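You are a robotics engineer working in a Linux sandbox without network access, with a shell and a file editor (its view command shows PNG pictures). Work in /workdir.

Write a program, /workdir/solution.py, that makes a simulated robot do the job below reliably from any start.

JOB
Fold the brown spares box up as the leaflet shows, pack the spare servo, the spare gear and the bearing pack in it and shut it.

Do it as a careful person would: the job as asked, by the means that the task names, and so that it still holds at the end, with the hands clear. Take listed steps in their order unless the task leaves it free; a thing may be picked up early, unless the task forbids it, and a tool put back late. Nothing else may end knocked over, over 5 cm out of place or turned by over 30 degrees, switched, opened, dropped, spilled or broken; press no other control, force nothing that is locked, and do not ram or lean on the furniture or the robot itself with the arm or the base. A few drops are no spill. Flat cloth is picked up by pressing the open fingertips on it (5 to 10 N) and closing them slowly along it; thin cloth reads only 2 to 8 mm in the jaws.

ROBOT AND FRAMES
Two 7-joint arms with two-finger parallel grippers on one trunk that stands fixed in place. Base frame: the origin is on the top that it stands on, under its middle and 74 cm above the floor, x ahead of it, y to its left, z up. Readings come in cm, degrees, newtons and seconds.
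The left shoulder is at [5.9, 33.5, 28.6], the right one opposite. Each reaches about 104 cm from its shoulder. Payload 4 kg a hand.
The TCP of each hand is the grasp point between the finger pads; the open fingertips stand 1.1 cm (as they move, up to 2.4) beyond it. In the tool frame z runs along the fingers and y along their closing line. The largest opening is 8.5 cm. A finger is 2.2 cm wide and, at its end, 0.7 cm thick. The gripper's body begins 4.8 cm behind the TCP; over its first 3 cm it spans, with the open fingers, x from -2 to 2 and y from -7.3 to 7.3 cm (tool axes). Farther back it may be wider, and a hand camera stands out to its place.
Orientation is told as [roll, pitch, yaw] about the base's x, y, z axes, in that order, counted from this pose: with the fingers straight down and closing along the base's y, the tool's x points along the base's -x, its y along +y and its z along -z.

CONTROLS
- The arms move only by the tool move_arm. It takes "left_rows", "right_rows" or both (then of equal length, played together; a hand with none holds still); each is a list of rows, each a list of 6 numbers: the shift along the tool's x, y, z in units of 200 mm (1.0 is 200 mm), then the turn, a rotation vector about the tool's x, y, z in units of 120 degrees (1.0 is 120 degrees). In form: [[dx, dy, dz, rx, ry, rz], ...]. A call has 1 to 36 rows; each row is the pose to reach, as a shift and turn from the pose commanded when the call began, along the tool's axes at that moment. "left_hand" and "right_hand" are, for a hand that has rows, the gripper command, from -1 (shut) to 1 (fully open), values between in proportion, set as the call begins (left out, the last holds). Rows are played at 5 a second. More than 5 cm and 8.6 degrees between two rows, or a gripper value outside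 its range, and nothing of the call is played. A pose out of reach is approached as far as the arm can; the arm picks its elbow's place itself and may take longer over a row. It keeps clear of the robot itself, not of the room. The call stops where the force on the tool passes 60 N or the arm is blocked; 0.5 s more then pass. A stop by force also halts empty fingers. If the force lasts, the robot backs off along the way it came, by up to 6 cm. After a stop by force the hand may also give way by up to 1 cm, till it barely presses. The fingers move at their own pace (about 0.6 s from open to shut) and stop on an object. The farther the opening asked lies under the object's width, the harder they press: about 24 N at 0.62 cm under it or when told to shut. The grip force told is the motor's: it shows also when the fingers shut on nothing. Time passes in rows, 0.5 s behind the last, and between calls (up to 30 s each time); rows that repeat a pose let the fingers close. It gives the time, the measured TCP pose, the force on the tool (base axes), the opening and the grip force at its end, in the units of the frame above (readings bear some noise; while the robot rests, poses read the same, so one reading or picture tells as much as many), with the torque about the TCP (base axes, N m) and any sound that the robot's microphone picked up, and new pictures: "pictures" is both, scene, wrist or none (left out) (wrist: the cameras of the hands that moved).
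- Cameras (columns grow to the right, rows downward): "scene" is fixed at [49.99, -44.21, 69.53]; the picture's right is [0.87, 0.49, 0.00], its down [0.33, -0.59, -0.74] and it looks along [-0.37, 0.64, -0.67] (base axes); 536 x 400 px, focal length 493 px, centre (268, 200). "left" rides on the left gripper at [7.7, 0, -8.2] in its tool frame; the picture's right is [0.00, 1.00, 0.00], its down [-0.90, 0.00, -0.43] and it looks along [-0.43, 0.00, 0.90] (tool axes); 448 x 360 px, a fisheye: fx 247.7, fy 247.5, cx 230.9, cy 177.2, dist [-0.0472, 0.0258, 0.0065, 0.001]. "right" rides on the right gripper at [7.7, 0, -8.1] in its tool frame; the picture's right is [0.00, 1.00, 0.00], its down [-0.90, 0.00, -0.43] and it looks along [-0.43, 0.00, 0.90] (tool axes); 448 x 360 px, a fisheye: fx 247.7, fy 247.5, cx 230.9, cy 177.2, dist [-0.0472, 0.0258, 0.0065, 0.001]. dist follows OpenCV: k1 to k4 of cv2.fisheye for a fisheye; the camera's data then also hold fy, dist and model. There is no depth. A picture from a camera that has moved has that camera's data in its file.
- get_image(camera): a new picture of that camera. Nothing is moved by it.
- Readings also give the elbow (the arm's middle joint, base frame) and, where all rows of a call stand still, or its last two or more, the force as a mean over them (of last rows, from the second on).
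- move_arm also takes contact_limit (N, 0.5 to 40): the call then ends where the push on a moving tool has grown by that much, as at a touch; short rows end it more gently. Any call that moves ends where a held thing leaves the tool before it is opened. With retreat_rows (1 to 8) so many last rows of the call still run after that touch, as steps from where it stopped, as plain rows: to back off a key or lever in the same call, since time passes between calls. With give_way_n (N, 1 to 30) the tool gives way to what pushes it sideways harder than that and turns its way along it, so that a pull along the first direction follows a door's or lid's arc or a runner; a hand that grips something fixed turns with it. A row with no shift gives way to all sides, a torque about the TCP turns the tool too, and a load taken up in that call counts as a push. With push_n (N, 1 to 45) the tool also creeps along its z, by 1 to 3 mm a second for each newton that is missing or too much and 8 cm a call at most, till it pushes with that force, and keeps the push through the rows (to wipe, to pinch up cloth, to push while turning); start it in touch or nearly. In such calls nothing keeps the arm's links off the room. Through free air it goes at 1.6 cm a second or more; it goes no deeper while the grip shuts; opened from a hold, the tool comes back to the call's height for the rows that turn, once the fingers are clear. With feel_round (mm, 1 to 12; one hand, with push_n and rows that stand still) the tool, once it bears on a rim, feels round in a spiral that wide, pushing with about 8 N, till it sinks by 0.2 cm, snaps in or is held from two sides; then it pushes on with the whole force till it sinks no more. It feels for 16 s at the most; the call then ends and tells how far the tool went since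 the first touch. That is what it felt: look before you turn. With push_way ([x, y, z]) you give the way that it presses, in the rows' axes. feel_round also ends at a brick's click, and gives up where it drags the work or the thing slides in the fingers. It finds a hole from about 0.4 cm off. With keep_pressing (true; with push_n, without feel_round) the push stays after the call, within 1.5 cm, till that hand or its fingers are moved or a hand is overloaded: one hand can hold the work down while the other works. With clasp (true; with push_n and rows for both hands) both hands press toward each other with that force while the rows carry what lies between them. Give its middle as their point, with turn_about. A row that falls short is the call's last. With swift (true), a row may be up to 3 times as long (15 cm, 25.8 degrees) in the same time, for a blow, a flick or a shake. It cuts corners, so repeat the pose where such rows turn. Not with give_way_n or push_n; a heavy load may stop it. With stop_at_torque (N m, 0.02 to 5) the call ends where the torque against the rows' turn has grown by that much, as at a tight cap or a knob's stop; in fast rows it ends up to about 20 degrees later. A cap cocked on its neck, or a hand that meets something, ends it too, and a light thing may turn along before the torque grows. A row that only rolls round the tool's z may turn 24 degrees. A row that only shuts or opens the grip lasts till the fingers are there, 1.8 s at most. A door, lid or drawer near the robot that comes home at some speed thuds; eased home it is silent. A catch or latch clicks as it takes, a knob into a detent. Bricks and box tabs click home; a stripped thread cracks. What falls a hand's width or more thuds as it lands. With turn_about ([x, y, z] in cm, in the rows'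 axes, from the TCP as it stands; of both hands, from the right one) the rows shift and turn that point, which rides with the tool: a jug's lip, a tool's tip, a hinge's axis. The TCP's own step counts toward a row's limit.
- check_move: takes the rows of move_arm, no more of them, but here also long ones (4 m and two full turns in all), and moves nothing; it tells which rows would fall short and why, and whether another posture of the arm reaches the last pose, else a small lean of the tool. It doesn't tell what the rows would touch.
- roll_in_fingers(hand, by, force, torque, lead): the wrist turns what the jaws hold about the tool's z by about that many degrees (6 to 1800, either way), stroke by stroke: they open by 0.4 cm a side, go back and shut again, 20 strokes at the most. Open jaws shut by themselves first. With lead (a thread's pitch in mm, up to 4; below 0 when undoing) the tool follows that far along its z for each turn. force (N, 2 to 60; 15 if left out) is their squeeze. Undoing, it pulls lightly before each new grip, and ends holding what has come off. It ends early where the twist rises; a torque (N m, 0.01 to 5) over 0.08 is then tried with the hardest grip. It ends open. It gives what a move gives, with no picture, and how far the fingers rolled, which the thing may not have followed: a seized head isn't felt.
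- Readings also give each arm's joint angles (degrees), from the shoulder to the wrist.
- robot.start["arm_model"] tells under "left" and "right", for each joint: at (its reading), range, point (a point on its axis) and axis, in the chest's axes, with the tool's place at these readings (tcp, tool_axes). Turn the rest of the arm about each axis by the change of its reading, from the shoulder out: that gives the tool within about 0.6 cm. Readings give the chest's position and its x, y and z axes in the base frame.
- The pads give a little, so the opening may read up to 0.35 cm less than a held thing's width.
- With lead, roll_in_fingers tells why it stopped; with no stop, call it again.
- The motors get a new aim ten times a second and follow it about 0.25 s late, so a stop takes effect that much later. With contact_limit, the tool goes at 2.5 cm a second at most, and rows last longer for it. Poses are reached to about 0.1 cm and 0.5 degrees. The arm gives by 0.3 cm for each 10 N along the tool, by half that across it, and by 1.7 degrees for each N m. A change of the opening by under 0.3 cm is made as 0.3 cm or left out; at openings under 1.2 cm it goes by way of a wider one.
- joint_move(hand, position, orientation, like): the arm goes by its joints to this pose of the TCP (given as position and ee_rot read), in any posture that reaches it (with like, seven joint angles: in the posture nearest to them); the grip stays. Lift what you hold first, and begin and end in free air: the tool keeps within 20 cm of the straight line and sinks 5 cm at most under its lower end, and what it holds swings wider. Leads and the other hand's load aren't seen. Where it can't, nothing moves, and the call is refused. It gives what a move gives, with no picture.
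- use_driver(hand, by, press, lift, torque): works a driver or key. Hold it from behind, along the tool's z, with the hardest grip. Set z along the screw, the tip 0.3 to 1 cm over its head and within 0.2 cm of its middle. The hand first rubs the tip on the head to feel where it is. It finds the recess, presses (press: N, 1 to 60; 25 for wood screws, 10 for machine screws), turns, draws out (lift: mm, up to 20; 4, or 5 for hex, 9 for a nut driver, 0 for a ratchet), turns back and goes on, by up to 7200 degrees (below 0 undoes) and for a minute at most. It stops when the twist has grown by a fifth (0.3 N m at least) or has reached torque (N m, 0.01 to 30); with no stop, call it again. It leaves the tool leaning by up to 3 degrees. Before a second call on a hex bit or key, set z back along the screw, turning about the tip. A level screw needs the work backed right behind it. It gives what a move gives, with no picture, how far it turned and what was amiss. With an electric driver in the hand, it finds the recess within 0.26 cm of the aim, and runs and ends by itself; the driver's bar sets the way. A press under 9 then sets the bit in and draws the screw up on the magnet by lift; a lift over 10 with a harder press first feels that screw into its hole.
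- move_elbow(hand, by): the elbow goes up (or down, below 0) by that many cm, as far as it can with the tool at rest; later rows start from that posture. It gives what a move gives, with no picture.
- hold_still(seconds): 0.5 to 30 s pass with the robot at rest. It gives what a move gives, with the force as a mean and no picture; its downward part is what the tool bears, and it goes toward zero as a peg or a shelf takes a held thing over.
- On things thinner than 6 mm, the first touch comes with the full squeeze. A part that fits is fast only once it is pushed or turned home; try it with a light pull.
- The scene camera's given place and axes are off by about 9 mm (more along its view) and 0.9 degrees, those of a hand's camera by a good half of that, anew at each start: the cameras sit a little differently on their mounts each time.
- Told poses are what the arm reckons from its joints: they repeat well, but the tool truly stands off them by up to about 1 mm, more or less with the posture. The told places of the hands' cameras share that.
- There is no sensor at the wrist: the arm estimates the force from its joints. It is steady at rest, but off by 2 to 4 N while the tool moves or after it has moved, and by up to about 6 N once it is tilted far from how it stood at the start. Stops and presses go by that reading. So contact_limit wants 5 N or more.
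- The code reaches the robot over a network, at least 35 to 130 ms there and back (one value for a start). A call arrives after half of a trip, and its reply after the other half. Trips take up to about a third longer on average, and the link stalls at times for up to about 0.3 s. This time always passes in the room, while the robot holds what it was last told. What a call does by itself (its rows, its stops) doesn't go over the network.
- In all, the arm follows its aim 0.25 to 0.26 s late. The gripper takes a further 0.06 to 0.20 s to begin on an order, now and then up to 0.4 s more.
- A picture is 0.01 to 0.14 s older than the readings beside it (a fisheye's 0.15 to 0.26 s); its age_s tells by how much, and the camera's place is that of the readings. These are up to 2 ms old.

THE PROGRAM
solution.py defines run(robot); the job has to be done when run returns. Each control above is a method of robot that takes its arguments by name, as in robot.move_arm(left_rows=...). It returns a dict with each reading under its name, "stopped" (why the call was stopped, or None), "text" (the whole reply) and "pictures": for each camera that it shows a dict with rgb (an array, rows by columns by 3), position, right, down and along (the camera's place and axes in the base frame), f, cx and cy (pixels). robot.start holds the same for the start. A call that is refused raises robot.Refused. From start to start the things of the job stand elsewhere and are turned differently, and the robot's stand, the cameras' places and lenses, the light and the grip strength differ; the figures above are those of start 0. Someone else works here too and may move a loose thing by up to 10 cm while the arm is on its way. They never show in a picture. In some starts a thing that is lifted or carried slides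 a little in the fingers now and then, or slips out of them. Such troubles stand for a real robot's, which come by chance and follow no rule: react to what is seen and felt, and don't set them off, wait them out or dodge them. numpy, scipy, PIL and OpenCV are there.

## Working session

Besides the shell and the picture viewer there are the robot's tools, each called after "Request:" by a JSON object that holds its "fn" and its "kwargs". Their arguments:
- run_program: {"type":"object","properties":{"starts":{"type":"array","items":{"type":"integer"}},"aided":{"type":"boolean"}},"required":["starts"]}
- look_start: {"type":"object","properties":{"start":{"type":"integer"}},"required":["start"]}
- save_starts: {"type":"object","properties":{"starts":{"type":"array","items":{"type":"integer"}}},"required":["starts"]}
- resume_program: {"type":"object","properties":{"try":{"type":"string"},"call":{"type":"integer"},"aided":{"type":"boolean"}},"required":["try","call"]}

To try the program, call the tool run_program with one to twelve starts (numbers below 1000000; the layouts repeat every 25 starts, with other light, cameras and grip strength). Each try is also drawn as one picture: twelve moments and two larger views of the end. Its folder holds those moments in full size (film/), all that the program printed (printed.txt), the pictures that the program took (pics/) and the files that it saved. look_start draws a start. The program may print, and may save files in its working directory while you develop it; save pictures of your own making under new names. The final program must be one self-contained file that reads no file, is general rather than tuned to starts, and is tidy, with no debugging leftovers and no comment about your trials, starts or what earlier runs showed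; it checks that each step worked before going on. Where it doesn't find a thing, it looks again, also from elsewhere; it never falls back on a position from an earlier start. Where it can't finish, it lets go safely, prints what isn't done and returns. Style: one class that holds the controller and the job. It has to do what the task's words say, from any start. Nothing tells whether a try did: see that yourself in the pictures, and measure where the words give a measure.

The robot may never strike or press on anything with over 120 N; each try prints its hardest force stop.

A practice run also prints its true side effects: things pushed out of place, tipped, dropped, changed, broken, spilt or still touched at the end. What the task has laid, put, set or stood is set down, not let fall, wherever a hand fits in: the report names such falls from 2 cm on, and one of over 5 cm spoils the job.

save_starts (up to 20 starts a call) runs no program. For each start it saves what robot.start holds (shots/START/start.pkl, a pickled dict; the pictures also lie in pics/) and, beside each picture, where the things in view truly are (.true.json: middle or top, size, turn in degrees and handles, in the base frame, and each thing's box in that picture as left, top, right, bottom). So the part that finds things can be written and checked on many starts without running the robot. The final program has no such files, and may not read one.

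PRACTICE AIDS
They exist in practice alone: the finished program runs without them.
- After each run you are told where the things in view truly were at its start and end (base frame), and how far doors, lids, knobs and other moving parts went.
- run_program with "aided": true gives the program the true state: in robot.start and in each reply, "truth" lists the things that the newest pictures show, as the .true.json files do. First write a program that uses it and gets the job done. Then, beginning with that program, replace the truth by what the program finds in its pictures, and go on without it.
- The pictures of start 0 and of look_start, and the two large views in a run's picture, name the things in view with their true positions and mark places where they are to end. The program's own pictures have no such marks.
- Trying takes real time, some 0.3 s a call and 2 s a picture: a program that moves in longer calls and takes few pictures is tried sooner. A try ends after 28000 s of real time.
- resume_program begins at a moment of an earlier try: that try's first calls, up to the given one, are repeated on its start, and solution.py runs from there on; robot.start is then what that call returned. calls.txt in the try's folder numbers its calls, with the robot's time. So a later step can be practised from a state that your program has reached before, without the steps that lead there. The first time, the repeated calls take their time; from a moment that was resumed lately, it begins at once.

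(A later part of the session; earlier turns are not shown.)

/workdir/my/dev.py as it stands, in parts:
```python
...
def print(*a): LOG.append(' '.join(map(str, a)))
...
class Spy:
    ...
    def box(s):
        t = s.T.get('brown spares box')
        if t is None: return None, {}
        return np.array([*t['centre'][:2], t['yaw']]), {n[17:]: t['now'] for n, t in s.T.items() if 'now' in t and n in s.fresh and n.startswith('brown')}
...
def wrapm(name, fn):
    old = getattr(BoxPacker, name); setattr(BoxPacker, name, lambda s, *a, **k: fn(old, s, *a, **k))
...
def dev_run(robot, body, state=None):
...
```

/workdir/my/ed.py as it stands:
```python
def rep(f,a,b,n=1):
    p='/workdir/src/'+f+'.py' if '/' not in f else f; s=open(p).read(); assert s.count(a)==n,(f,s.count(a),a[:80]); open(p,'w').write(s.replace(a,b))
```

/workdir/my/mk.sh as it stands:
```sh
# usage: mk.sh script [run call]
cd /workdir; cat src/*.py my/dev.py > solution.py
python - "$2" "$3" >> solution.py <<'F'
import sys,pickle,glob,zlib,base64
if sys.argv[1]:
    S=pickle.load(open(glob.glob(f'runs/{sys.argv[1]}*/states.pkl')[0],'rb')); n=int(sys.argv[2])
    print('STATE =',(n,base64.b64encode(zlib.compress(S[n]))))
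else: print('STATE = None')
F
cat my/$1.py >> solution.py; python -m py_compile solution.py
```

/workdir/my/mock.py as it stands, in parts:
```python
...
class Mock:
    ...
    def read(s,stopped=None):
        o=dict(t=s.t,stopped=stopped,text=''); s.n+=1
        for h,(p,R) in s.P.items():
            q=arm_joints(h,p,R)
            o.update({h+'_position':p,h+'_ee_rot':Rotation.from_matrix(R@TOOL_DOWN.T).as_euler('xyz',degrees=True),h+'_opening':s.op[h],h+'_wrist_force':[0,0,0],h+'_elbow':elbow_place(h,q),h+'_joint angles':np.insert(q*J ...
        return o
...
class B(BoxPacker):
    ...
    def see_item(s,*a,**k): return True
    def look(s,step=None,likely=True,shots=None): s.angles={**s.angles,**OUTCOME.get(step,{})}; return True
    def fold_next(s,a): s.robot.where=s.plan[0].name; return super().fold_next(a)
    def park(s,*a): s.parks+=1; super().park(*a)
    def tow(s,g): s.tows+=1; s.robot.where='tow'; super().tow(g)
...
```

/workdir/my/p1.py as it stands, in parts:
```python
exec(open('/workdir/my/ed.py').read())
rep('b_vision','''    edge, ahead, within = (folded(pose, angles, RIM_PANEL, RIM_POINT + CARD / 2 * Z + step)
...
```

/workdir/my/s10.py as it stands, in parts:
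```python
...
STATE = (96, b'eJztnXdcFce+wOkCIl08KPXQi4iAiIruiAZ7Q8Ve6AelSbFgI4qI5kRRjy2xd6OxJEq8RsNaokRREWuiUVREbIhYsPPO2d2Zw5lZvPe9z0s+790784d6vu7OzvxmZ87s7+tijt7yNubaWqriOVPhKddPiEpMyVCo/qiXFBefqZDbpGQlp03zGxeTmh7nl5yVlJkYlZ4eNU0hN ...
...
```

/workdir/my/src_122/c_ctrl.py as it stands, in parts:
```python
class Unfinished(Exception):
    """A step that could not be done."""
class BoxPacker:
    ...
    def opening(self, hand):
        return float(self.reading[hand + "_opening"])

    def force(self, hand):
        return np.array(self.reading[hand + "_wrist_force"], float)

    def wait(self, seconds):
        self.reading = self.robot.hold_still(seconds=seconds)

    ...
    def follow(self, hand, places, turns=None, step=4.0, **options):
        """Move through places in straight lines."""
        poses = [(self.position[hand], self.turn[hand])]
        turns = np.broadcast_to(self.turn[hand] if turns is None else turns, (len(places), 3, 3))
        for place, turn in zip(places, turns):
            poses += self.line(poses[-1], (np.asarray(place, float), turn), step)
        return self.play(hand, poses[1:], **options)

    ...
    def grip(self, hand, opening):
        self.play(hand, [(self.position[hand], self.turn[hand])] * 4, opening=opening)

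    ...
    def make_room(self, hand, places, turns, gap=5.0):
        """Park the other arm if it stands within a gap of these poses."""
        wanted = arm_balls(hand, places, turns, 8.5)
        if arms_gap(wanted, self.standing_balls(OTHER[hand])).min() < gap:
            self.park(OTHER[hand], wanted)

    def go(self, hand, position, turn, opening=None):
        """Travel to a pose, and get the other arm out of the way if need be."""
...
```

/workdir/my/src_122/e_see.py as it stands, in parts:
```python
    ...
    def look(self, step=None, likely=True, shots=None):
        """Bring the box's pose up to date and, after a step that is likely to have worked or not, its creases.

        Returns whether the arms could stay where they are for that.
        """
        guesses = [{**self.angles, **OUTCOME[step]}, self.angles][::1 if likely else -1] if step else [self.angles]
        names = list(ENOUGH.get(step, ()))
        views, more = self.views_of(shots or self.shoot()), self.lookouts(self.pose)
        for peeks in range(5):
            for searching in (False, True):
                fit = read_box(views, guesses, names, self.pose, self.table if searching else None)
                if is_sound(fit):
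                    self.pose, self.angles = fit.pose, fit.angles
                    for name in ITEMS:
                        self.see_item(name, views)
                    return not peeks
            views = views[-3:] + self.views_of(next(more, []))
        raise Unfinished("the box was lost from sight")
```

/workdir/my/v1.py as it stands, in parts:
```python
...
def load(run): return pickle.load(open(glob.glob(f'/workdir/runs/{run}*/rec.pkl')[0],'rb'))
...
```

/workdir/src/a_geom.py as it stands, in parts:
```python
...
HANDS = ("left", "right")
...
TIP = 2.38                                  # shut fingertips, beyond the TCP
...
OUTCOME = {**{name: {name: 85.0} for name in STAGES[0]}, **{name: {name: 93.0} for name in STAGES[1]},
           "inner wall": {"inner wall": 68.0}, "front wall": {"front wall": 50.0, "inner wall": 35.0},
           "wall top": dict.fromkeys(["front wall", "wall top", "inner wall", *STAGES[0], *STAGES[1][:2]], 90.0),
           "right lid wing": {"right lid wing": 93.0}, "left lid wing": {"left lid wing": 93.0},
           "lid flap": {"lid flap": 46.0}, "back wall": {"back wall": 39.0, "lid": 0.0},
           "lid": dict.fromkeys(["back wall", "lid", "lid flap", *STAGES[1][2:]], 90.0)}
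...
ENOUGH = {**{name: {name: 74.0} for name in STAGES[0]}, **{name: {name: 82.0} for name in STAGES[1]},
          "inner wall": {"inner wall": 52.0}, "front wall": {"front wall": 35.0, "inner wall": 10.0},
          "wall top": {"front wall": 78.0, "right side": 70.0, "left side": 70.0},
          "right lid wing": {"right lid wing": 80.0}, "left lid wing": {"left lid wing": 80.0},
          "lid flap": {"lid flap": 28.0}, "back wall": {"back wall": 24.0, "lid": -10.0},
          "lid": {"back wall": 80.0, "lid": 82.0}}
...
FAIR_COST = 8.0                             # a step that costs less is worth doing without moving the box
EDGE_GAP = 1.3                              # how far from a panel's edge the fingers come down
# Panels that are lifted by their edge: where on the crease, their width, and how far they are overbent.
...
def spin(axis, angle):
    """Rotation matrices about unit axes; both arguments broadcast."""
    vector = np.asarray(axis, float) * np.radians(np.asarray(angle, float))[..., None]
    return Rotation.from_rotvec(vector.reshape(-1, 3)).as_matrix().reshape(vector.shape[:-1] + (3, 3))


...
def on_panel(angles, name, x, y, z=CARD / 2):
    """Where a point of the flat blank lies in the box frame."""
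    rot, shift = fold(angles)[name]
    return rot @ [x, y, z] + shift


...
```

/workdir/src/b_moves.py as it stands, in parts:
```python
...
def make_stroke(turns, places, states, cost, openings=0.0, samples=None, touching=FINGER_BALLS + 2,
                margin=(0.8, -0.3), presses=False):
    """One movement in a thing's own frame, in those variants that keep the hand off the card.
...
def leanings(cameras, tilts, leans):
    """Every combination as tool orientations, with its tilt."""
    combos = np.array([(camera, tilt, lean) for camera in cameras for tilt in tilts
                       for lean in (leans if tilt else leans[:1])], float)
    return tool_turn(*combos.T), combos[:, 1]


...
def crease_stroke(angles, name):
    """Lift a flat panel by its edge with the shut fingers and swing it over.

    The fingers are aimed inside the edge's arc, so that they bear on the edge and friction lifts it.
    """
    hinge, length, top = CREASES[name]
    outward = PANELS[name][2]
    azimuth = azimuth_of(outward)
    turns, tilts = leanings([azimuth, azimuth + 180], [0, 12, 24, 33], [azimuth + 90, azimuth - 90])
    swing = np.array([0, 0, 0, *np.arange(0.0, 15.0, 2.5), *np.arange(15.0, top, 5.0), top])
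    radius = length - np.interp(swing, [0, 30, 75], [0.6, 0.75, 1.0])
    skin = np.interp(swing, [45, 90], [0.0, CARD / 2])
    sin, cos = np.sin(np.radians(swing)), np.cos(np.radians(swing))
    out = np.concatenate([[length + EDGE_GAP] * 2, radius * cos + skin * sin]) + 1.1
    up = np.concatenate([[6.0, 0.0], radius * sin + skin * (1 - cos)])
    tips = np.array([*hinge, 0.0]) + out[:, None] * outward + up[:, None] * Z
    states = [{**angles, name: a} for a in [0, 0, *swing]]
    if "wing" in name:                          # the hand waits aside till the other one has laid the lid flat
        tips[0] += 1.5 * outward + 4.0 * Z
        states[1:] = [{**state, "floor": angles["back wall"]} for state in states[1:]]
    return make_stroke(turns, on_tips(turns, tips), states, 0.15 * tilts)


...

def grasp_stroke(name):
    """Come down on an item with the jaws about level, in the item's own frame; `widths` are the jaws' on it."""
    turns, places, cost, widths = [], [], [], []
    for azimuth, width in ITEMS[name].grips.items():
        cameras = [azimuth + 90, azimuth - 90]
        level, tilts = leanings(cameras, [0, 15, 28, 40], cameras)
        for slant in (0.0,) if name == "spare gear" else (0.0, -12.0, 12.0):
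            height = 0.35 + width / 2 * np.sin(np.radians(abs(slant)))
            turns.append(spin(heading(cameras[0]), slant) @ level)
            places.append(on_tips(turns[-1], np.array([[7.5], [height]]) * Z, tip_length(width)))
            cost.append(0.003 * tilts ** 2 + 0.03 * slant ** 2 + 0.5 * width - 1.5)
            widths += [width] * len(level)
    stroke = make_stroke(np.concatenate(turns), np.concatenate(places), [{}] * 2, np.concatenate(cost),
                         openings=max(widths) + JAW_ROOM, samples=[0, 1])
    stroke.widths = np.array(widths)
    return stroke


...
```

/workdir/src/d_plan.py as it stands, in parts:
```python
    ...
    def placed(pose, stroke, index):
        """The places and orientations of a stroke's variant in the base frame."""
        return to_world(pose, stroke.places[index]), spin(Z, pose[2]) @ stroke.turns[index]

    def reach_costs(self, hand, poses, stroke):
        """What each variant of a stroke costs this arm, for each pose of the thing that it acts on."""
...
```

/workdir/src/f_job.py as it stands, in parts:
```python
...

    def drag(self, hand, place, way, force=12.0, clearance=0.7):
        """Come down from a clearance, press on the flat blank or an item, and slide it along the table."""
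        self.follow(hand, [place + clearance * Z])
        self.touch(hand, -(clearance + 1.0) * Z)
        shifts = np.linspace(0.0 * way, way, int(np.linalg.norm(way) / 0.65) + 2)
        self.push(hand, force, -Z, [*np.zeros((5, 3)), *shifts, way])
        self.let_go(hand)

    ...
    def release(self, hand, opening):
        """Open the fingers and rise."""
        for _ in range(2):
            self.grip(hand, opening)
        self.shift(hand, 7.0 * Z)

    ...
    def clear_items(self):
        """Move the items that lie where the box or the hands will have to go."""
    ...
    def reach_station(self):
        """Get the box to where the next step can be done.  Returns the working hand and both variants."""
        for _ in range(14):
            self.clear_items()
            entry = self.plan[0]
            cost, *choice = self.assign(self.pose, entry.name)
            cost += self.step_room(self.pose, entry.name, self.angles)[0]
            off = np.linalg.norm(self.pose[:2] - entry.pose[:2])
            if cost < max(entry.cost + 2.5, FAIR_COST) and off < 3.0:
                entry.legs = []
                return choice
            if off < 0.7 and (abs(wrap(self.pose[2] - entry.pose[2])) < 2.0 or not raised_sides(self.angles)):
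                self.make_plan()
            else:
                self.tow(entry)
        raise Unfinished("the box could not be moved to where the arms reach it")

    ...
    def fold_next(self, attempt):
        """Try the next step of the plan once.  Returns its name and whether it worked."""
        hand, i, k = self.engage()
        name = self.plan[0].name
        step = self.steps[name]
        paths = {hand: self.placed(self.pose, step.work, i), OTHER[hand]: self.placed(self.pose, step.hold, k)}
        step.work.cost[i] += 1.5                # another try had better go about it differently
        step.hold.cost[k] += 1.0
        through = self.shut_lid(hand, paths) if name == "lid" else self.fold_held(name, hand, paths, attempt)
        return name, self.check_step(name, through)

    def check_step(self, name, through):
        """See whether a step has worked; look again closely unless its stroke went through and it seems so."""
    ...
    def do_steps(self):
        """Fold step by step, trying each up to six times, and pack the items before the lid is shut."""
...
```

Request:
{"fn": "resume_program", "kwargs": {"try": "115_start408", "call": 396, "aided": true}}

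```text
start 408: the program ran to its end; ended at 1094 s after 203 calls; force stops 0; side effects: none; picture: runs/123_start408/film.png
truly, at the start (base frame, cm): brown spares box middle [25.0, 13.7, 0.2], turned 1.0 degrees; spare servo middle [29.3, -24.5, 1.0], turned -69.0 degrees; brown spares box inside top [25.0, 13.9, 0.3], turned 1.0 degrees; spare gear middle [24.6, -12.7, 1.0], turned 172.0 degrees; bearing pack middle [21.1, 67.6, 1.1], turned -98.0 degrees; brown spares box right front ear middle [37.3, 3.8, 0.2], turned to -0.0 degrees (shut 90.0, open 0.0); brown spares box wall top middle [25.3, 0.9, 0.2], turned to -0.0 degrees (shut 90.0, open 0.0); brown spares box inner wall middle [25.4, -1.8, 0.2], turned to 0.0 degrees (shut 90.0, open 0.0); brown spares box front wall middle [25.2, 3.6, 0.2], turned to -0.0 degrees (shut 90.0, open 0.0); brown spares box right side middle [37.0, 14.0, 0.2], turned to 0.0 degrees (shut 90.0, open 0.0); brown spares box lid flap middle [24.3, 42.4, 0.2], turned to 0.0 degrees (shut 90.0, open 0.0); brown spares box right lid wing middle [35.5, 33.9, 0.2], turned to 0.0 degrees (shut 90.0, open 0.0); brown spares box right back ear middle [36.8, 24.0, 0.2], turned to 0.0 degrees (shut 90.0, open 0.0); brown spares box left front ear middle [13.2, 3.2, 0.2], turned to -0.0 degrees (shut 90.0, open 0.0); brown spares box back wall middle [24.7, 23.8, 0.2], turned to -0.0 degrees (shut 90.0, open 0.0); brown spares box left side middle [12.9, 13.4, 0.2], turned to 0.0 degrees (shut 90.0, open 0.0)
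truly, at the end (base frame, cm): brown spares box middle [18.5, -14.3, 0.2], turned -46.0 degrees; spare servo middle [34.1, -30.0, 1.0], turned -63.0 degrees; brown spares box inside top [18.6, -14.2, 0.3], turned -46.0 degrees; spare gear middle [-5.8, -14.1, 1.0], turned 172.0 degrees; bearing pack middle [21.1, 67.6, 1.1], turned -98.0 degrees; brown spares box right lid wing middle [36.2, -9.6, 9.4], turned to 95.6 degrees (shut 90.0, open 0.0); brown spares box wall top middle [13.3, -19.4, 5.0], turned to 89.2 degrees (shut 90.0, open 0.0); brown spares box right side middle [25.3, -21.2, 2.6], turned to 89.6 degrees (shut 90.0, open 0.0); brown spares box lid flap middle [34.4, 1.3, 14.4], turned to 51.6 degrees (shut 90.0, open 0.0); brown spares box right back ear middle [28.6, -14.2, 2.6], turned to 91.3 degrees (shut 90.0, open 0.0); brown spares box front wall middle [13.0, -19.6, 2.6], turned to 89.4 degrees (shut 90.0, open 0.0); brown spares box inner wall middle [13.5, -19.1, 2.6], turned to 89.9 degrees (shut 90.0, open 0.0); brown spares box lid middle [30.5, -2.5, 7.9], turned to -0.2 degrees (shut 90.0, open 0.0); brown spares box left side middle [11.7, -7.3, 2.6], turned to 89.1 degrees (shut 90.0, open 0.0); brown spares box back wall middle [25.3, -7.6, 1.7], turned to 40.1 degrees (shut 90.0, open 0.0); brown spares box left back ear middle [18.8, -4.2, 2.6], turned to 92.5 degrees (shut 90.0, open 0.0)
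truly, parts that move: brown spares box right front ear turns from 90 (shut) to 0 (open) degrees: -0 at the start, -14.8 to 160 on the way, 89.6 at the end; brown spares box wall top turns from 90 (shut) to 0 (open) degrees: -0 at the start, -1.3 to 90.2 on the way, 89.2 at the end; brown spares box inner wall turns from 90 (shut) to 0 (open) degrees: 0 at the start, 0 to 125 on the way, 89.9 at the end; brown spares box front wall turns from 90 (shut) to 0 (open) degrees: -0 at the start, -0.8 to 91.6 on the way, 89.4 at the end; brown spares box right side turns from 90 (shut) to 0 (open) degrees: 0 at the start, 0 to 141.6 on the way, 89.6 at the end; brown spares box lid flap turns from 90 (shut) to 0 (open) degrees: 0 at the start, 0 to 98.2 on the way, 51.6 at the end; brown spares box right lid wing turns from 90 (shut) to 0 (open) degrees: 0 at the start, 0 to 159.4 on the way, 95.6 at the end; brown spares box right back ear turns from 90 (shut) to 0 (open) degrees: 0 at the start, -14.8 to 154.7 on the way, 91.3 at the end
FINISHED
```

```bash
cd /workdir; cut -c1-260 runs/123_start408/log.txt; ls runs/123_start408/film; tail -45 runs/123_start408/calls.txt | tr '\n' ';'
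```

```text
plan [33.  4. -0.] 31s  | [ 18. -14. -45.] lf:1 bw:4 rlw:1 llw:6 | [ 27.  -8. -60.] lid:4
== 396 lid flap t=699
  carry 22 spare servo [ 29. -24. -71.] -> [ 33.6 -30.1 295.6] True ([34.1, -30.0, 1.0], 0)
  carry 46 spare gear [ 14. -18.   0.] -> [ -5.9 -14.1   0. ] True ([-5.8, -14.1, 1.0], 0)
  tow 68 [33.  4. -0.] -> [ 18.2 -14.  -45. ] goal [ 18. -14. -45.]
  posture 71 left 20 bend 48.5 True 1.7s 1
  look 78 [ 18.5 -14.1 -45. ] err [-0.39, 0.25, -0.8]  {}
  by right x 0.0 1.0 0.0 z 0.0 0.0 -1.0 hold -1.0 15.5 2.7 z 0.4 0.4 -0.8
  hold [-0.04, 0.01] [-7.5 -0.5 38.6] 
  edge True -0.03 lag 0.72 z 0.09 F 12.9 1.7 
  look 105 [ 18.5 -14.3 -45. ] err [-0.53, 0.26, -1.0]  {'lf': (40, 52)}
after lid flap True [18.5, -14.3, 0.2] 0 {'right back ear': 91.9, 'left back ear': 93.1, 'back wall': -0.1, 'wall top': 89.5, 'inner wall': 89.7, 'right side': 89.8, 'left side': 89.3, 'lid': 0.1, 'left lid wing': 0.5, 'right lid wing': 0.4, 'lid flap': 51.7}
== 502 back wall t=873
  look 117 [ 18.5 -14.3 -45. ] err [-0.3, 0.16, -0.37]  {'lf': (40, 52)}
  by right x 0.0 1.0 -0.0 z -0.2 0.0 -1.0 hold 2.0 -1.0 2.9 z 0.4 0.4 -0.8
  hold [-0.03, -0.01] [-9.8  5.9 37.8] 
  look 136 [ 18.5 -14.4 -46. ] err [-0.29, 0.18, 0.1]  {'bw': (40, 40), 'lid': (0, 0), 'lf': (40, 52)}
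after back wall True [18.5, -14.4, 0.2] 0 {'right back ear': 91.9, 'left back ear': 93.0, 'back wall': 40.5, 'wall top': 89.4, 'front wall': 89.4, 'inner wall': 89.8, 'right side': 89.7, 'left side': 89.2, 'lid': -0.1, 'left lid wing': 0.5, 'right lid wing': 0
== 533 right lid wing t=929
  posture 146 right 28 bend 40.0 True 2.1s 2
  by left x 1.0 -0.0 -0.0 z -0.0 -0.2 -1.0 hold -3.6 17.4 2.9 z 0.2 0.2 -0.9
  hold [0.04, -0.03] [ 3.  -5.1 37.7] 
  edge True -0.16 lag 0.82 z 0.16 F 14.2 -1.2 
  NOTE look took 27 calls
  look 202 [ 18.5 -14.3 -46. ] err [-0.25, 0.06, -0.08]  {'rlw': (99, 96), 'lf': (40, 52)}
after right lid wing True [18.5, -14.3, 0.2] 0 {'right back ear': 91.3, 'left back ear': 92.5, 'back wall': 40.1, 'wall top': 89.2, 'front wall': 89.4, 'inner wall': 89.9, 'right side': 89.6, 'left side': 89.1, 'lid': -0.2, 'right lid wing': 95.6, 'lid flap': 
FINISHED
t=1091 calls=203 real=261
00_0s.png
01_76s.png
02_116s.png
03_195s.png
04_279s.png
05_404s.png
06_566s.png
07_756s.png
08_873s.png
09_935s.png
10_1019s.png
11_1094s.png
555 975.1 s move_arm;556 977.1 s move_arm;557 978.2 s move_arm;558 979.4 s move_arm;559 980.6 s move_arm;560 981.3 s move_arm;561 982.1 s move_arm;562 984.5 s move_arm;563 990.9 s move_arm;564 991.6 s move_arm;565 1007.2 s hold_still;566 1009.8 s move_arm;567 1010.7 s move_arm;568 1012.0 s move_arm;569 1013.6 s move_arm;570 1014.4 s move_arm;571 1018.1 s move_arm;572 1019.2 s hold_still;573 1019.3 s get_image;574 1019.3 s get_image;575 1019.4 s get_image;576 1036.1 s move_arm;577 1037.8 s move_arm;578 1039.9 s move_elbow;579 1040.7 s move_arm;580 1043.1 s move_arm;581 1043.9 s move_elbow;582 1044.7 s move_arm;583 1045.8 s hold_still;584 1045.8 s get_image;585 1056.3 s move_elbow;586 1058.0 s move_arm;587 1058.7 s move_arm;588 1059.8 s hold_still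;589 1059.9 s get_image;590 1073.6 s move_arm;591 1074.3 s move_arm;592 1075.4 s hold_still;593 1075.5 s get_image;594 1087.3 s move_arm;595 1088.8 s move_elbow;596 1089.5 s move_arm;597 1090.6 s hold_still;598 1090.7 s get_image;599 1094.4 s get_image;
```

```bash
cd /workdir; ls runs/123_start408/pics | tail -22 | tr '\n' ' '; python - <<'E'
import cv2,glob,numpy as np
fs=sorted(glob.glob('runs/123_start408/pics/*.png'))[-9:]
ims=[cv2.resize(cv2.imread(f),(448,336)) for f in fs]
cv2.imwrite('my/m.png',np.vstack([np.hstack(ims[i:i+3]) for i in (0,3,6)]))
print(fs)
E
```

```text
588_left.json 588_left.png 589_right.json 589_right.png 590_scene.json 590_scene.png 617_left.json 617_left.png 618_right.json 618_right.png 619_scene.json 619_scene.png 628_left.json 628_left.png 633_left.json 633_left.png 638_right.json 638_right.png 643_left.json 643_left.png 644_scene.json 644_scene.png ['runs/123_start408/pics/590_scene.png', 'runs/123_start408/pics/617_left.png', 'runs/123_start408/pics/618_right.png', 'runs/123_start408/pics/619_scene.png', 'runs/123_start408/pics/628_left.png', 'runs/123_start408/pics/633_left.png', 'runs/123_start408/pics/638_right.png', 'runs/123_start408/pics/643_left.png', 'runs/123_start408/pics/644_scene.png']
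```

View /workdir/my/m.png

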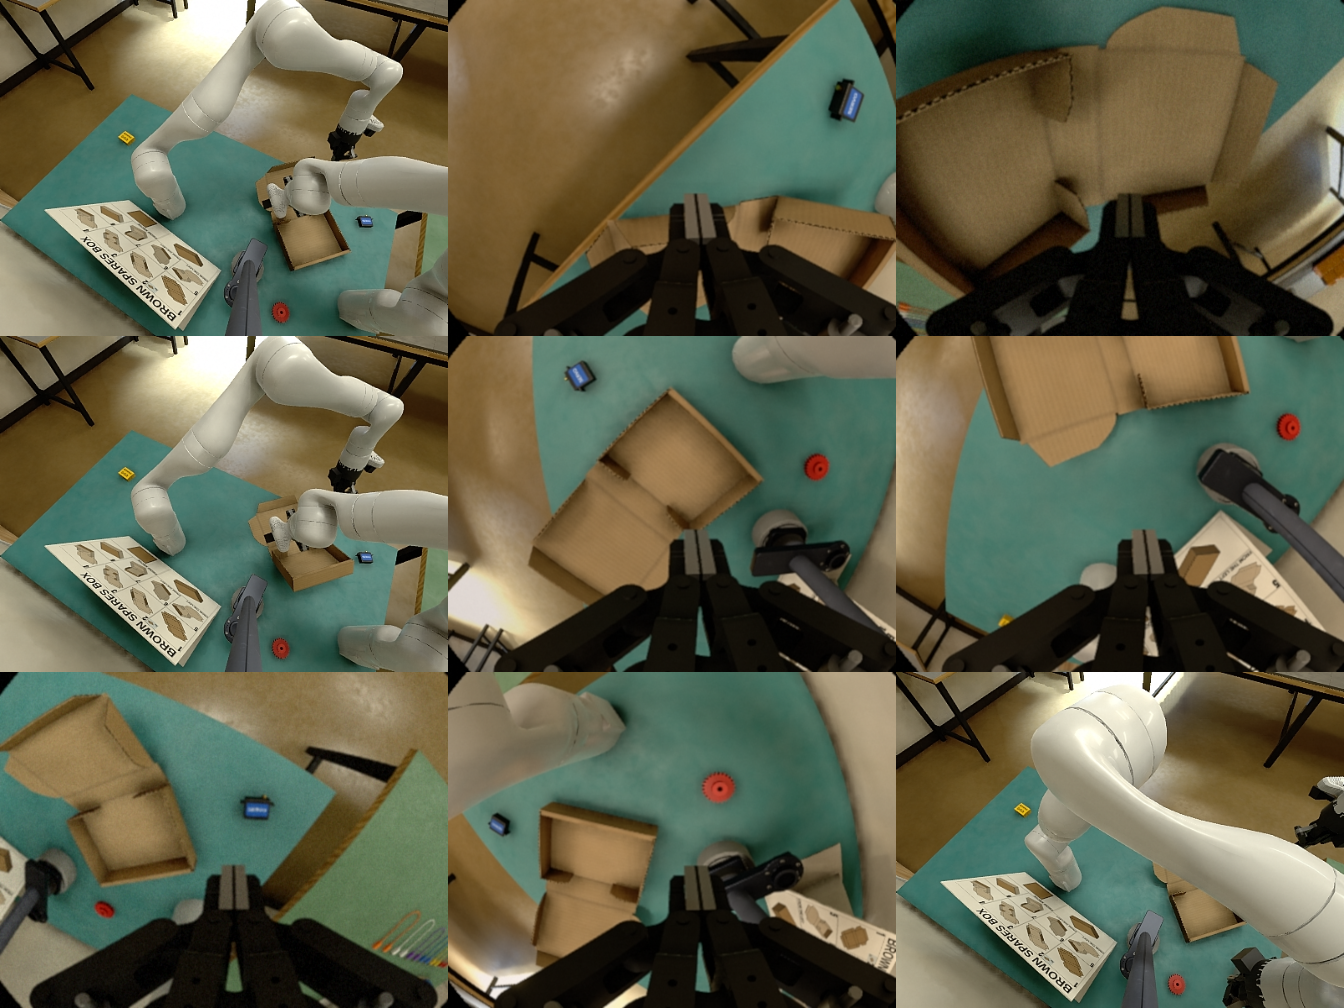

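```bash
cd /workdir; cat > my/z8.py <<'E'
def body(s):
    for _ in range(6):
        s.robot.get_image(camera='scene'); t = s.robot.T['brown spares box']; print(s.reading['t'], t['centre'], t['tilt'], s.robot.box()[1].get('back wall'))
        s.wait(10.0)
def run(robot): dev_run(robot, body, STATE)
E
sh my/mk.sh z8
```

```text
(no output)
```

Request:
{"fn": "resume_program", "kwargs": {"try": "123_start408", "call": 571, "aided": true}}

```text
start 408: the program ran to its end; ended at 1085 s after 12 calls; force stops 0; side effects: none; picture: runs/124_start408/film.png
truly, at the start (base frame, cm): brown spares box middle [25.0, 13.7, 0.2], turned 1.0 degrees; spare servo middle [29.3, -24.5, 1.0], turned -69.0 degrees; brown spares box inside top [25.0, 13.9, 0.3], turned 1.0 degrees; spare gear middle [24.6, -12.7, 1.0], turned 172.0 degrees; bearing pack middle [21.1, 67.6, 1.1], turned -98.0 degrees; brown spares box right front ear middle [37.3, 3.8, 0.2], turned to -0.0 degrees (shut 90.0, open 0.0); brown spares box wall top middle [25.3, 0.9, 0.2], turned to -0.0 degrees (shut 90.0, open 0.0); brown spares box inner wall middle [25.4, -1.8, 0.2], turned to 0.0 degrees (shut 90.0, open 0.0); brown spares box front wall middle [25.2, 3.6, 0.2], turned to -0.0 degrees (shut 90.0, open 0.0); brown spares box right side middle [37.0, 14.0, 0.2], turned to 0.0 degrees (shut 90.0, open 0.0); brown spares box lid flap middle [24.3, 42.4, 0.2], turned to 0.0 degrees (shut 90.0, open 0.0); brown spares box right lid wing middle [35.5, 33.9, 0.2], turned to 0.0 degrees (shut 90.0, open 0.0); brown spares box right back ear middle [36.8, 24.0, 0.2], turned to 0.0 degrees (shut 90.0, open 0.0); brown spares box left front ear middle [13.2, 3.2, 0.2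], turned to -0.0 degrees (shut 90.0, open 0.0); brown spares box back wall middle [24.7, 23.8, 0.2], turned to -0.0 degrees (shut 90.0, open 0.0); brown spares box left side middle [12.9, 13.4, 0.2], turned to 0.0 degrees (shut 90.0, open 0.0)
truly, at the end (base frame, cm): brown spares box middle [19.8, -13.1, 4.9], turned -45.0 degrees; spare servo middle [34.1, -30.0, 1.0], turned -63.0 degrees; brown spares box inside top [19.9, -12.9, 4.9], turned -45.0 degrees; spare gear middle [-5.8, -14.1, 1.0], turned 172.0 degrees; bearing pack middle [21.1, 67.6, 1.1], turned -98.0 degrees; brown spares box left back ear middle [20.0, -3.1, 2.3], turned to 92.5 degrees (shut 90.0, open 0.0); brown spares box left side middle [14.1, -5.1, 6.8], turned to 89.1 degrees (shut 90.0, open 0.0); brown spares box right lid wing middle [39.1, -6.7, 2.0], turned to 95.6 degrees (shut 90.0, open 0.0); brown spares box wall top middle [17.8, -15.0, 13.2], turned to 89.2 degrees (shut 90.0, open 0.0); brown spares box back wall middle [25.8, -7.1, 0.2], turned to 38.3 degrees (shut 90.0, open 0.0); brown spares box inner wall middle [17.0, -15.8, 11.2], turned to 89.9 degrees (shut 90.0, open 0.0); brown spares box front wall middle [16.6, -16.2, 11.6], turned to 89.4 degrees (shut 90.0, open 0.0); brown spares box right back ear middle [29.8, -13.0, 2.3], turned to 91.4 degrees (shut 90.0, open 0.0); brown spares box lid middle [32.6, -0.5, 0.2], turned to -0.0 degrees (shut 90.0, open 0.0); brown spares box right side middle [27.6, -18.9, 6.8], turned to 89.6 degrees (shut 90.0, open 0.0); brown spares box left lid wing middle [25.1, 7.6, 0.2], turned to 0.5 degrees (shut 90.0, open 0.0)
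truly, parts that move: brown spares box right front ear turns from 90 (shut) to 0 (open) degrees: -0 at the start, -0 to 89.6 on the way, 89.6 at the end; brown spares box wall top turns from 90 (shut) to 0 (open) degrees: -0 at the start, -0 to 89.5 on the way, 89.2 at the end; brown spares box inner wall turns from 90 (shut) to 0 (open) degrees: 0 at the start, 0 to 89.9 on the way, 89.9 at the end; brown spares box front wall turns from 90 (shut) to 0 (open) degrees: -0 at the start, -0 to 89.4 on the way, 89.4 at the end; brown spares box right side turns from 90 (shut) to 0 (open) degrees: 0 at the start, 0 to 89.8 on the way, 89.6 at the end; brown spares box lid flap turns from 90 (shut) to 0 (open) degrees: 0 at the start, 0 to 98.2 on the way, 51.6 at the end; brown spares box right lid wing turns from 90 (shut) to 0 (open) degrees: 0 at the start, 0 to 159.4 on the way, 95.6 at the end; brown spares box right back ear turns from 90 (shut) to 0 (open) degrees: 0 at the start, 0 to 91.9 on the way, 91.4 at the end
FINISHED
```

```bash
cd /workdir; cut -c1-260 runs/124_start408/log.txt
```

```text
1018.1 [19.8, -13.1, 4.9] 38 38.3
1032.2 [19.8, -13.1, 4.9] 38 38.3
1042.8 [19.8, -13.1, 4.9] 38 38.3
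1053.5 [19.8, -13.1, 4.9] 38 38.3
1064.1 [19.8, -13.1, 4.9] 38 38.3
1074.8 [19.8, -13.1, 4.9] 38 38.3
FINISHED
t=1085 calls=12 real=22
```

```bash
cd /workdir; python - <<'E'
exec(open('/workdir/my/ed.py').read())
rep('b_moves','''def grasp_stroke(name):''','''def righting_stroke(angles):
    """Pinch a side wall of the box that is tipped back, and turn the box down on its floor again."""
    slopes = (angles["back wall"] - SAG) * np.array([1.0, *np.linspace(1.0, 0.02, 7)])
    states = [{**angles, "floor": slope} for slope in slopes]
    turns, tilts = leanings([90, -90], [0, 12, 24, 36], [-90])
    turns = spin(-X, slopes) @ turns[:, None]
    ways = [np.array([on_panel(state, "floor", x, y, 2.8) for state in states]) for x in (-9.7, 9.7) for y in (-2, 2)]
    places = [way - np.array([TIP + 6.0, *[TIP] * 7])[:, None] * turns[..., 2] for way in ways]
    return make_stroke(np.tile(turns, (len(ways), 1, 1, 1)), np.concatenate(places), states,
                       np.tile(0.05 * np.abs(tilts - 18), len(ways)), openings=3.5, samples=[0, 1, 4, 7])


def grasp_stroke(name):''')
rep('a_geom','''EDGE_GAP = 1.3 ''','''SAG = 2.0                                   # by how much the back wall's crease opens while the box is tipped back
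EDGE_GAP = 1.3 ''')
rep('f_job','''    def drag(self, hand''','''    def stand_up(self):
        """Bring the box, which lies tipped back on its lid, down on its floor."""
        stroke = righting_stroke(self.angles)
        costs = np.array([self.reach_costs(hand, self.pose, stroke)[0] for hand in HANDS])
        if costs.min() == np.inf:
            raise Unfinished("the box lies tipped back where no arm can stand it up")
        side, index = np.unravel_index(np.argmin(costs), costs.shape)
        hand, (places, turns) = HANDS[side], self.placed(self.pose, stroke, index)
        self.make_room(hand, places, turns)
        self.go(hand, places[0], turns[0], opening=stroke.openings[0])
        self.follow(hand, places[1:2], contact_limit=12.0)
        self.grip(hand, 0.0)
        if 0.12 < self.opening(hand) < 0.8:
            self.follow(hand, places[2:], turns[2:], step=0.5)
        self.release(hand, stroke.openings[0])

    def drag(self, hand''')
rep('f_job','''        for _ in range(14):
            self.clear_items()
''','''        for _ in range(14):
            if self.angles.get("floor"):
                self.stand_up()
                self.look()
                continue
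            self.clear_items()
''')
rep('f_job','''        return name, self.check_step(name, through)
''','''        if "wing" in name:
            self.angles["floor"] = self.angles["back wall"]
            self.stand_up()
        return name, self.check_step(name, through)
''')
rep('e_see','''        names = list(ENOUGH.get(step, ()))
''','''        if self.angles.get("floor"):            # the box has been tipped back, and may still be
            guesses = [{**guess, "floor": slope} for slope in (0.0, self.angles["floor"]) for guess in guesses]
        names = list(ENOUGH.get(step, ()))
''')
E
python - <<'E'
import re
s=open('/workdir/my/mock.py').read()
s=s.replace("s.angles={**s.angles,**OUTCOME.get(step,{})}; return True","s.angles={**s.angles,**OUTCOME.get(step,{}),'floor':0.0}; return True")
s=s.replace("    def park(s,*a)","""    def stand_up(s):
        st=righting_stroke(s.angles); c=np.array([s.reach_costs(h,s.pose,st)[0] for h in HANDS]); s.log+=f' [up {c.min(1).round(1).tolist()} n={np.isfinite(c).sum()}]'; s.robot.where='up'; super().stand_up()
    def make_plan(s):
        super().make_plan(); last=None; o=''
        for p in s.plan:
            if last is None or (p.pose!=last).any(): o+=' |'
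            last=p.pose; o+=' '+''.join(w[0] for w in p.name.split())+f':{p.cost:.0f}'
        s.log+=o
    def park(s,*a)""")
open('/workdir/my/mock.py','w').write(s)
E
(python my/mock.py 0 1 2 3 4 5 6 7 8 9 10 11 12 > my/mock_a.txt 2>&1 &) ; timeout 570 python my/mock.py 13 14 15 16 17 18 19 20 21 22 23 24 > my/mock_b.txt 2>&1; cut -c1-330 my/mock_a.txt my/mock_b.txt
```

```text
Traceback (most recent call last):
  File "/workdir/my/mock.py", line 71, in <module>
    m=Mock(n); b=B(m); m.b=b; m.where=''; m.ncal=0; b.w=W[n]; b.parks=b.tows=0; b.log=''; t0=time.time()
                                                        ~^^^
KeyError: 13
```

```bash
cd /workdir; pkill -f mock.py; python -c "
import pickle; W=pickle.load(open('my/world.pkl','rb')); print(sorted(W), sorted({k%25 for k in W}))"
```

```text
[0, 1, 2, 3, 4, 5, 6, 7, 8, 9, 10, 11, 14, 16, 22, 23] [0, 1, 2, 3, 4, 5, 6, 7, 8, 9, 10, 11, 14, 16, 22, 23]
```

```bash
cd /workdir; cat > my/z7.py <<'E'
def body(s):
    s.make_plan(); s.do_steps()
def run(robot): dev_run(robot, body, STATE)
E
cat >> my/dev.py <<'E'
def _up(old, s):
    n = s.robot.n; old(s); print('  stand up', n, s.robot.n, 'peak', round(s.peak_any))
wrapm('stand_up', lambda old, s: (setattr(s, 'peak_any', 0), _up(old, s)))
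def _play2(old, s, hand, *a, **k):
    r = old(s, hand, *a, **k); s.peak_any = max(getattr(s, 'peak_any', 0), np.linalg.norm(s.force(hand))); return r
wrapm('play', _play2)
E
sh my/mk.sh z7 115_start408 396
```

```text
(no output)
```

Request:
{"fn": "resume_program", "kwargs": {"try": "115_start408", "call": 396, "aided": true}}

```text
start 408: the program ran to its end; ended at 1424 s after 392 calls; force stops 0; side effects: none; picture: runs/125_start408/film.png
truly, at the start (base frame, cm): brown spares box middle [25.0, 13.7, 0.2], turned 1.0 degrees; spare servo middle [29.3, -24.5, 1.0], turned -69.0 degrees; brown spares box inside top [25.0, 13.9, 0.3], turned 1.0 degrees; spare gear middle [24.6, -12.7, 1.0], turned 172.0 degrees; bearing pack middle [21.1, 67.6, 1.1], turned -98.0 degrees; brown spares box right front ear middle [37.3, 3.8, 0.2], turned to -0.0 degrees (shut 90.0, open 0.0); brown spares box wall top middle [25.3, 0.9, 0.2], turned to -0.0 degrees (shut 90.0, open 0.0); brown spares box inner wall middle [25.4, -1.8, 0.2], turned to 0.0 degrees (shut 90.0, open 0.0); brown spares box front wall middle [25.2, 3.6, 0.2], turned to -0.0 degrees (shut 90.0, open 0.0); brown spares box right side middle [37.0, 14.0, 0.2], turned to 0.0 degrees (shut 90.0, open 0.0); brown spares box lid flap middle [24.3, 42.4, 0.2], turned to 0.0 degrees (shut 90.0, open 0.0); brown spares box right lid wing middle [35.5, 33.9, 0.2], turned to 0.0 degrees (shut 90.0, open 0.0); brown spares box right back ear middle [36.8, 24.0, 0.2], turned to 0.0 degrees (shut 90.0, open 0.0); brown spares box left front ear middle [13.2, 3.2, 0.2], turned to -0.0 degrees (shut 90.0, open 0.0); brown spares box back wall middle [24.7, 23.8, 0.2], turned to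 -0.0 degrees (shut 90.0, open 0.0); brown spares box left side middle [12.9, 13.4, 0.2], turned to 0.0 degrees (shut 90.0, open 0.0)
truly, at the end (base frame, cm): brown spares box inside top [27.3, -8.2, 0.3], turned -60.0 degrees
truly, parts that move: brown spares box right front ear turns from 90 (shut) to 0 (open) degrees: -0 at the start, -0 to 89.6 on the way, 89.6 at the end; brown spares box wall top turns from 90 (shut) to 0 (open) degrees: -0 at the start, -0 to 89.5 on the way, 86.6 at the end; brown spares box inner wall turns from 90 (shut) to 0 (open) degrees: 0 at the start, 0 to 93.3 on the way, 93.3 at the end; brown spares box front wall turns from 90 (shut) to 0 (open) degrees: -0 at the start, -0 to 90.5 on the way, 89.4 at the end; brown spares box right side turns from 90 (shut) to 0 (open) degrees: 0 at the start, 0 to 89.9 on the way, 89.8 at the end; brown spares box lid flap turns from 90 (shut) to 0 (open) degrees: 0 at the start, 0 to 96.5 on the way, 84.1 at the end; brown spares box right lid wing turns from 90 (shut) to 0 (open) degrees: 0 at the start, 0 to 157.9 on the way, 93.7 at the end; brown spares box right back ear turns from 90 (shut) to 0 (open) degrees: 0 at the start, 0 to 91.9 on the way, 89.4 at the end
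FINISHED
```

```bash
cd /workdir; cut -c1-200 runs/125_start408/log.txt; (python my/mock.py 0 1 2 3 4 5 6 7 > my/mock_a.txt 2>&1 &) ; (python my/mock.py 14 16 22 23 11 10 9 8 > my/mock_b.txt 2>&1 &)
```

```text
plan [33.  4. -0.] 28s  | [ 18. -14. -45.] lf:1 bw:4 rlw:1 llw:6 | [ 27.  -8. -60.] lid:4
== 396 lid flap t=699
  carry 22 spare servo [ 29. -24. -71.] -> [ 33.7 -30.1 295.9] True ([34.1, -30.1, 1.0], 0)
  carry 46 spare gear [ 14. -18.   0.] -> [ -6.1 -14.    0. ] True ([-5.9, -14.0, 1.0], 0)
  tow 68 [33.  4. -0.] -> [ 18.1 -13.8 -45.4] goal [ 18. -14. -45.]
  posture 71 left 20 bend 48.4 True 1.6s 2
  look 78 [ 18.4 -14.  -45. ] err [-0.36, 0.3, -1.26]  {}
  by right x 0.0 1.0 0.0 z 0.0 0.0 -1.0 hold -1.0 15.5 2.7 z 0.4 0.4 -0.8
  hold [-0.06, 0.01] [-9.1  1.1 37.8] 
  edge True 0.04 lag 0.7 z 0.09 F 12.2 0.7 
  look 105 [ 18.4 -14.  -45. ] err [-0.47, 0.22, -1.32]  {'lf': (49, 51)}
== 501 back wall t=870
  look 116 [ 18.4 -14.  -45. ] err [-0.35, 0.19, -1.11]  {}
  by right x 0.0 1.0 -0.0 z -0.2 0.0 -1.0 hold 2.0 -1.0 2.9 z 0.4 0.4 -0.8
  hold [-0.01, -0.0] [-9.8  4.2 37.9] 
  NOTE look took 15 calls
  look 146 [ 18.5 -14.1 -46. ] err [-0.44, 0.05, 0.04]  {'bw': (39, 40), 'lid': (3, 3)}
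== 542 right lid wing t=956
  posture 152 right 36 bend 43.3 True 2.3s 2
  by left x 1.0 -0.0 -0.0 z -0.0 -0.2 -1.0 hold -3.6 17.4 2.9 z 0.2 0.2 -0.9
  hold [0.01, -0.02] [ 2.7 -6.7 37.7] 
  edge True -0.13 lag 0.77 z 0.06 F 13.2 0.2 
  stand up 180 193 peak 2
  look 197 [ 18.6 -13.9 -46. ] err [-0.22, 0.03, -0.51]  {'rlw': (109, 95)}
== 593 left lid wing t=1068
  posture 202 right 26 bend 17.7 True 2.7s 1
  by left x 1.0 -0.0 0.0 z 0.0 -0.5 -0.8 hold 3.6 17.4 2.9 z -0.2 0.2 -0.9
  hold [-0.01, -0.03] [ 0.3 -7.8 38.3] 
  edge True 0.05 lag 0.6 z -0.07 F 14.4 4.3 
  stand up 229 243 peak 2
  look 247 [ 18.7 -13.6 -47. ] err [-0.19, 0.03, -0.54]  {'rlw': (109, 94)}
  tow 269 [ 19. -14. -48.] -> [ 27.3  -7.9 -60. ] goal [ 27.  -8. -60.]
== 665 pack spare servo
  carry 290 spare servo [ 34. -30. 296.] -> [23.4 -4.8 -0.6] True ([23.6, -4.5, 1.3], 0)
== 686 pack spare gear
  carry 318 spare gear [ -6. -14.   0.] -> [29.8 -6.1  0. ] True ([30.1, -6.2, 1.3], 0)
== 714 pack bearing pack
  posture 321 left 50 bend 44.8 True 3.0s 1
  carry 342 bearing pack [21. 68. 83.] -> [ 28.3 -12.2 270. ] True ([28.4, -12.6, 1.4], 0)
== 738 lid t=1310
  NOTE look took 9 calls
  by right x 0.0 1.0 -0.3 z -0.0 -0.3 -1.0 hold -0.6 -4.8 7.1 z 0.3 0.5 -0.9
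  hold [0.01, 0.13] [-9.3 -4.4 35.1] 
  look 388 [ 27.1  -8.3 -60. ] err [-0.16, 0.13, -0.61]  {'bw': (88, 88), 'lid': (89, 95), 'rlw': (109, 94), 'llw': (107, 93)}
FINISHED
t=1424 calls=392 real=444
```

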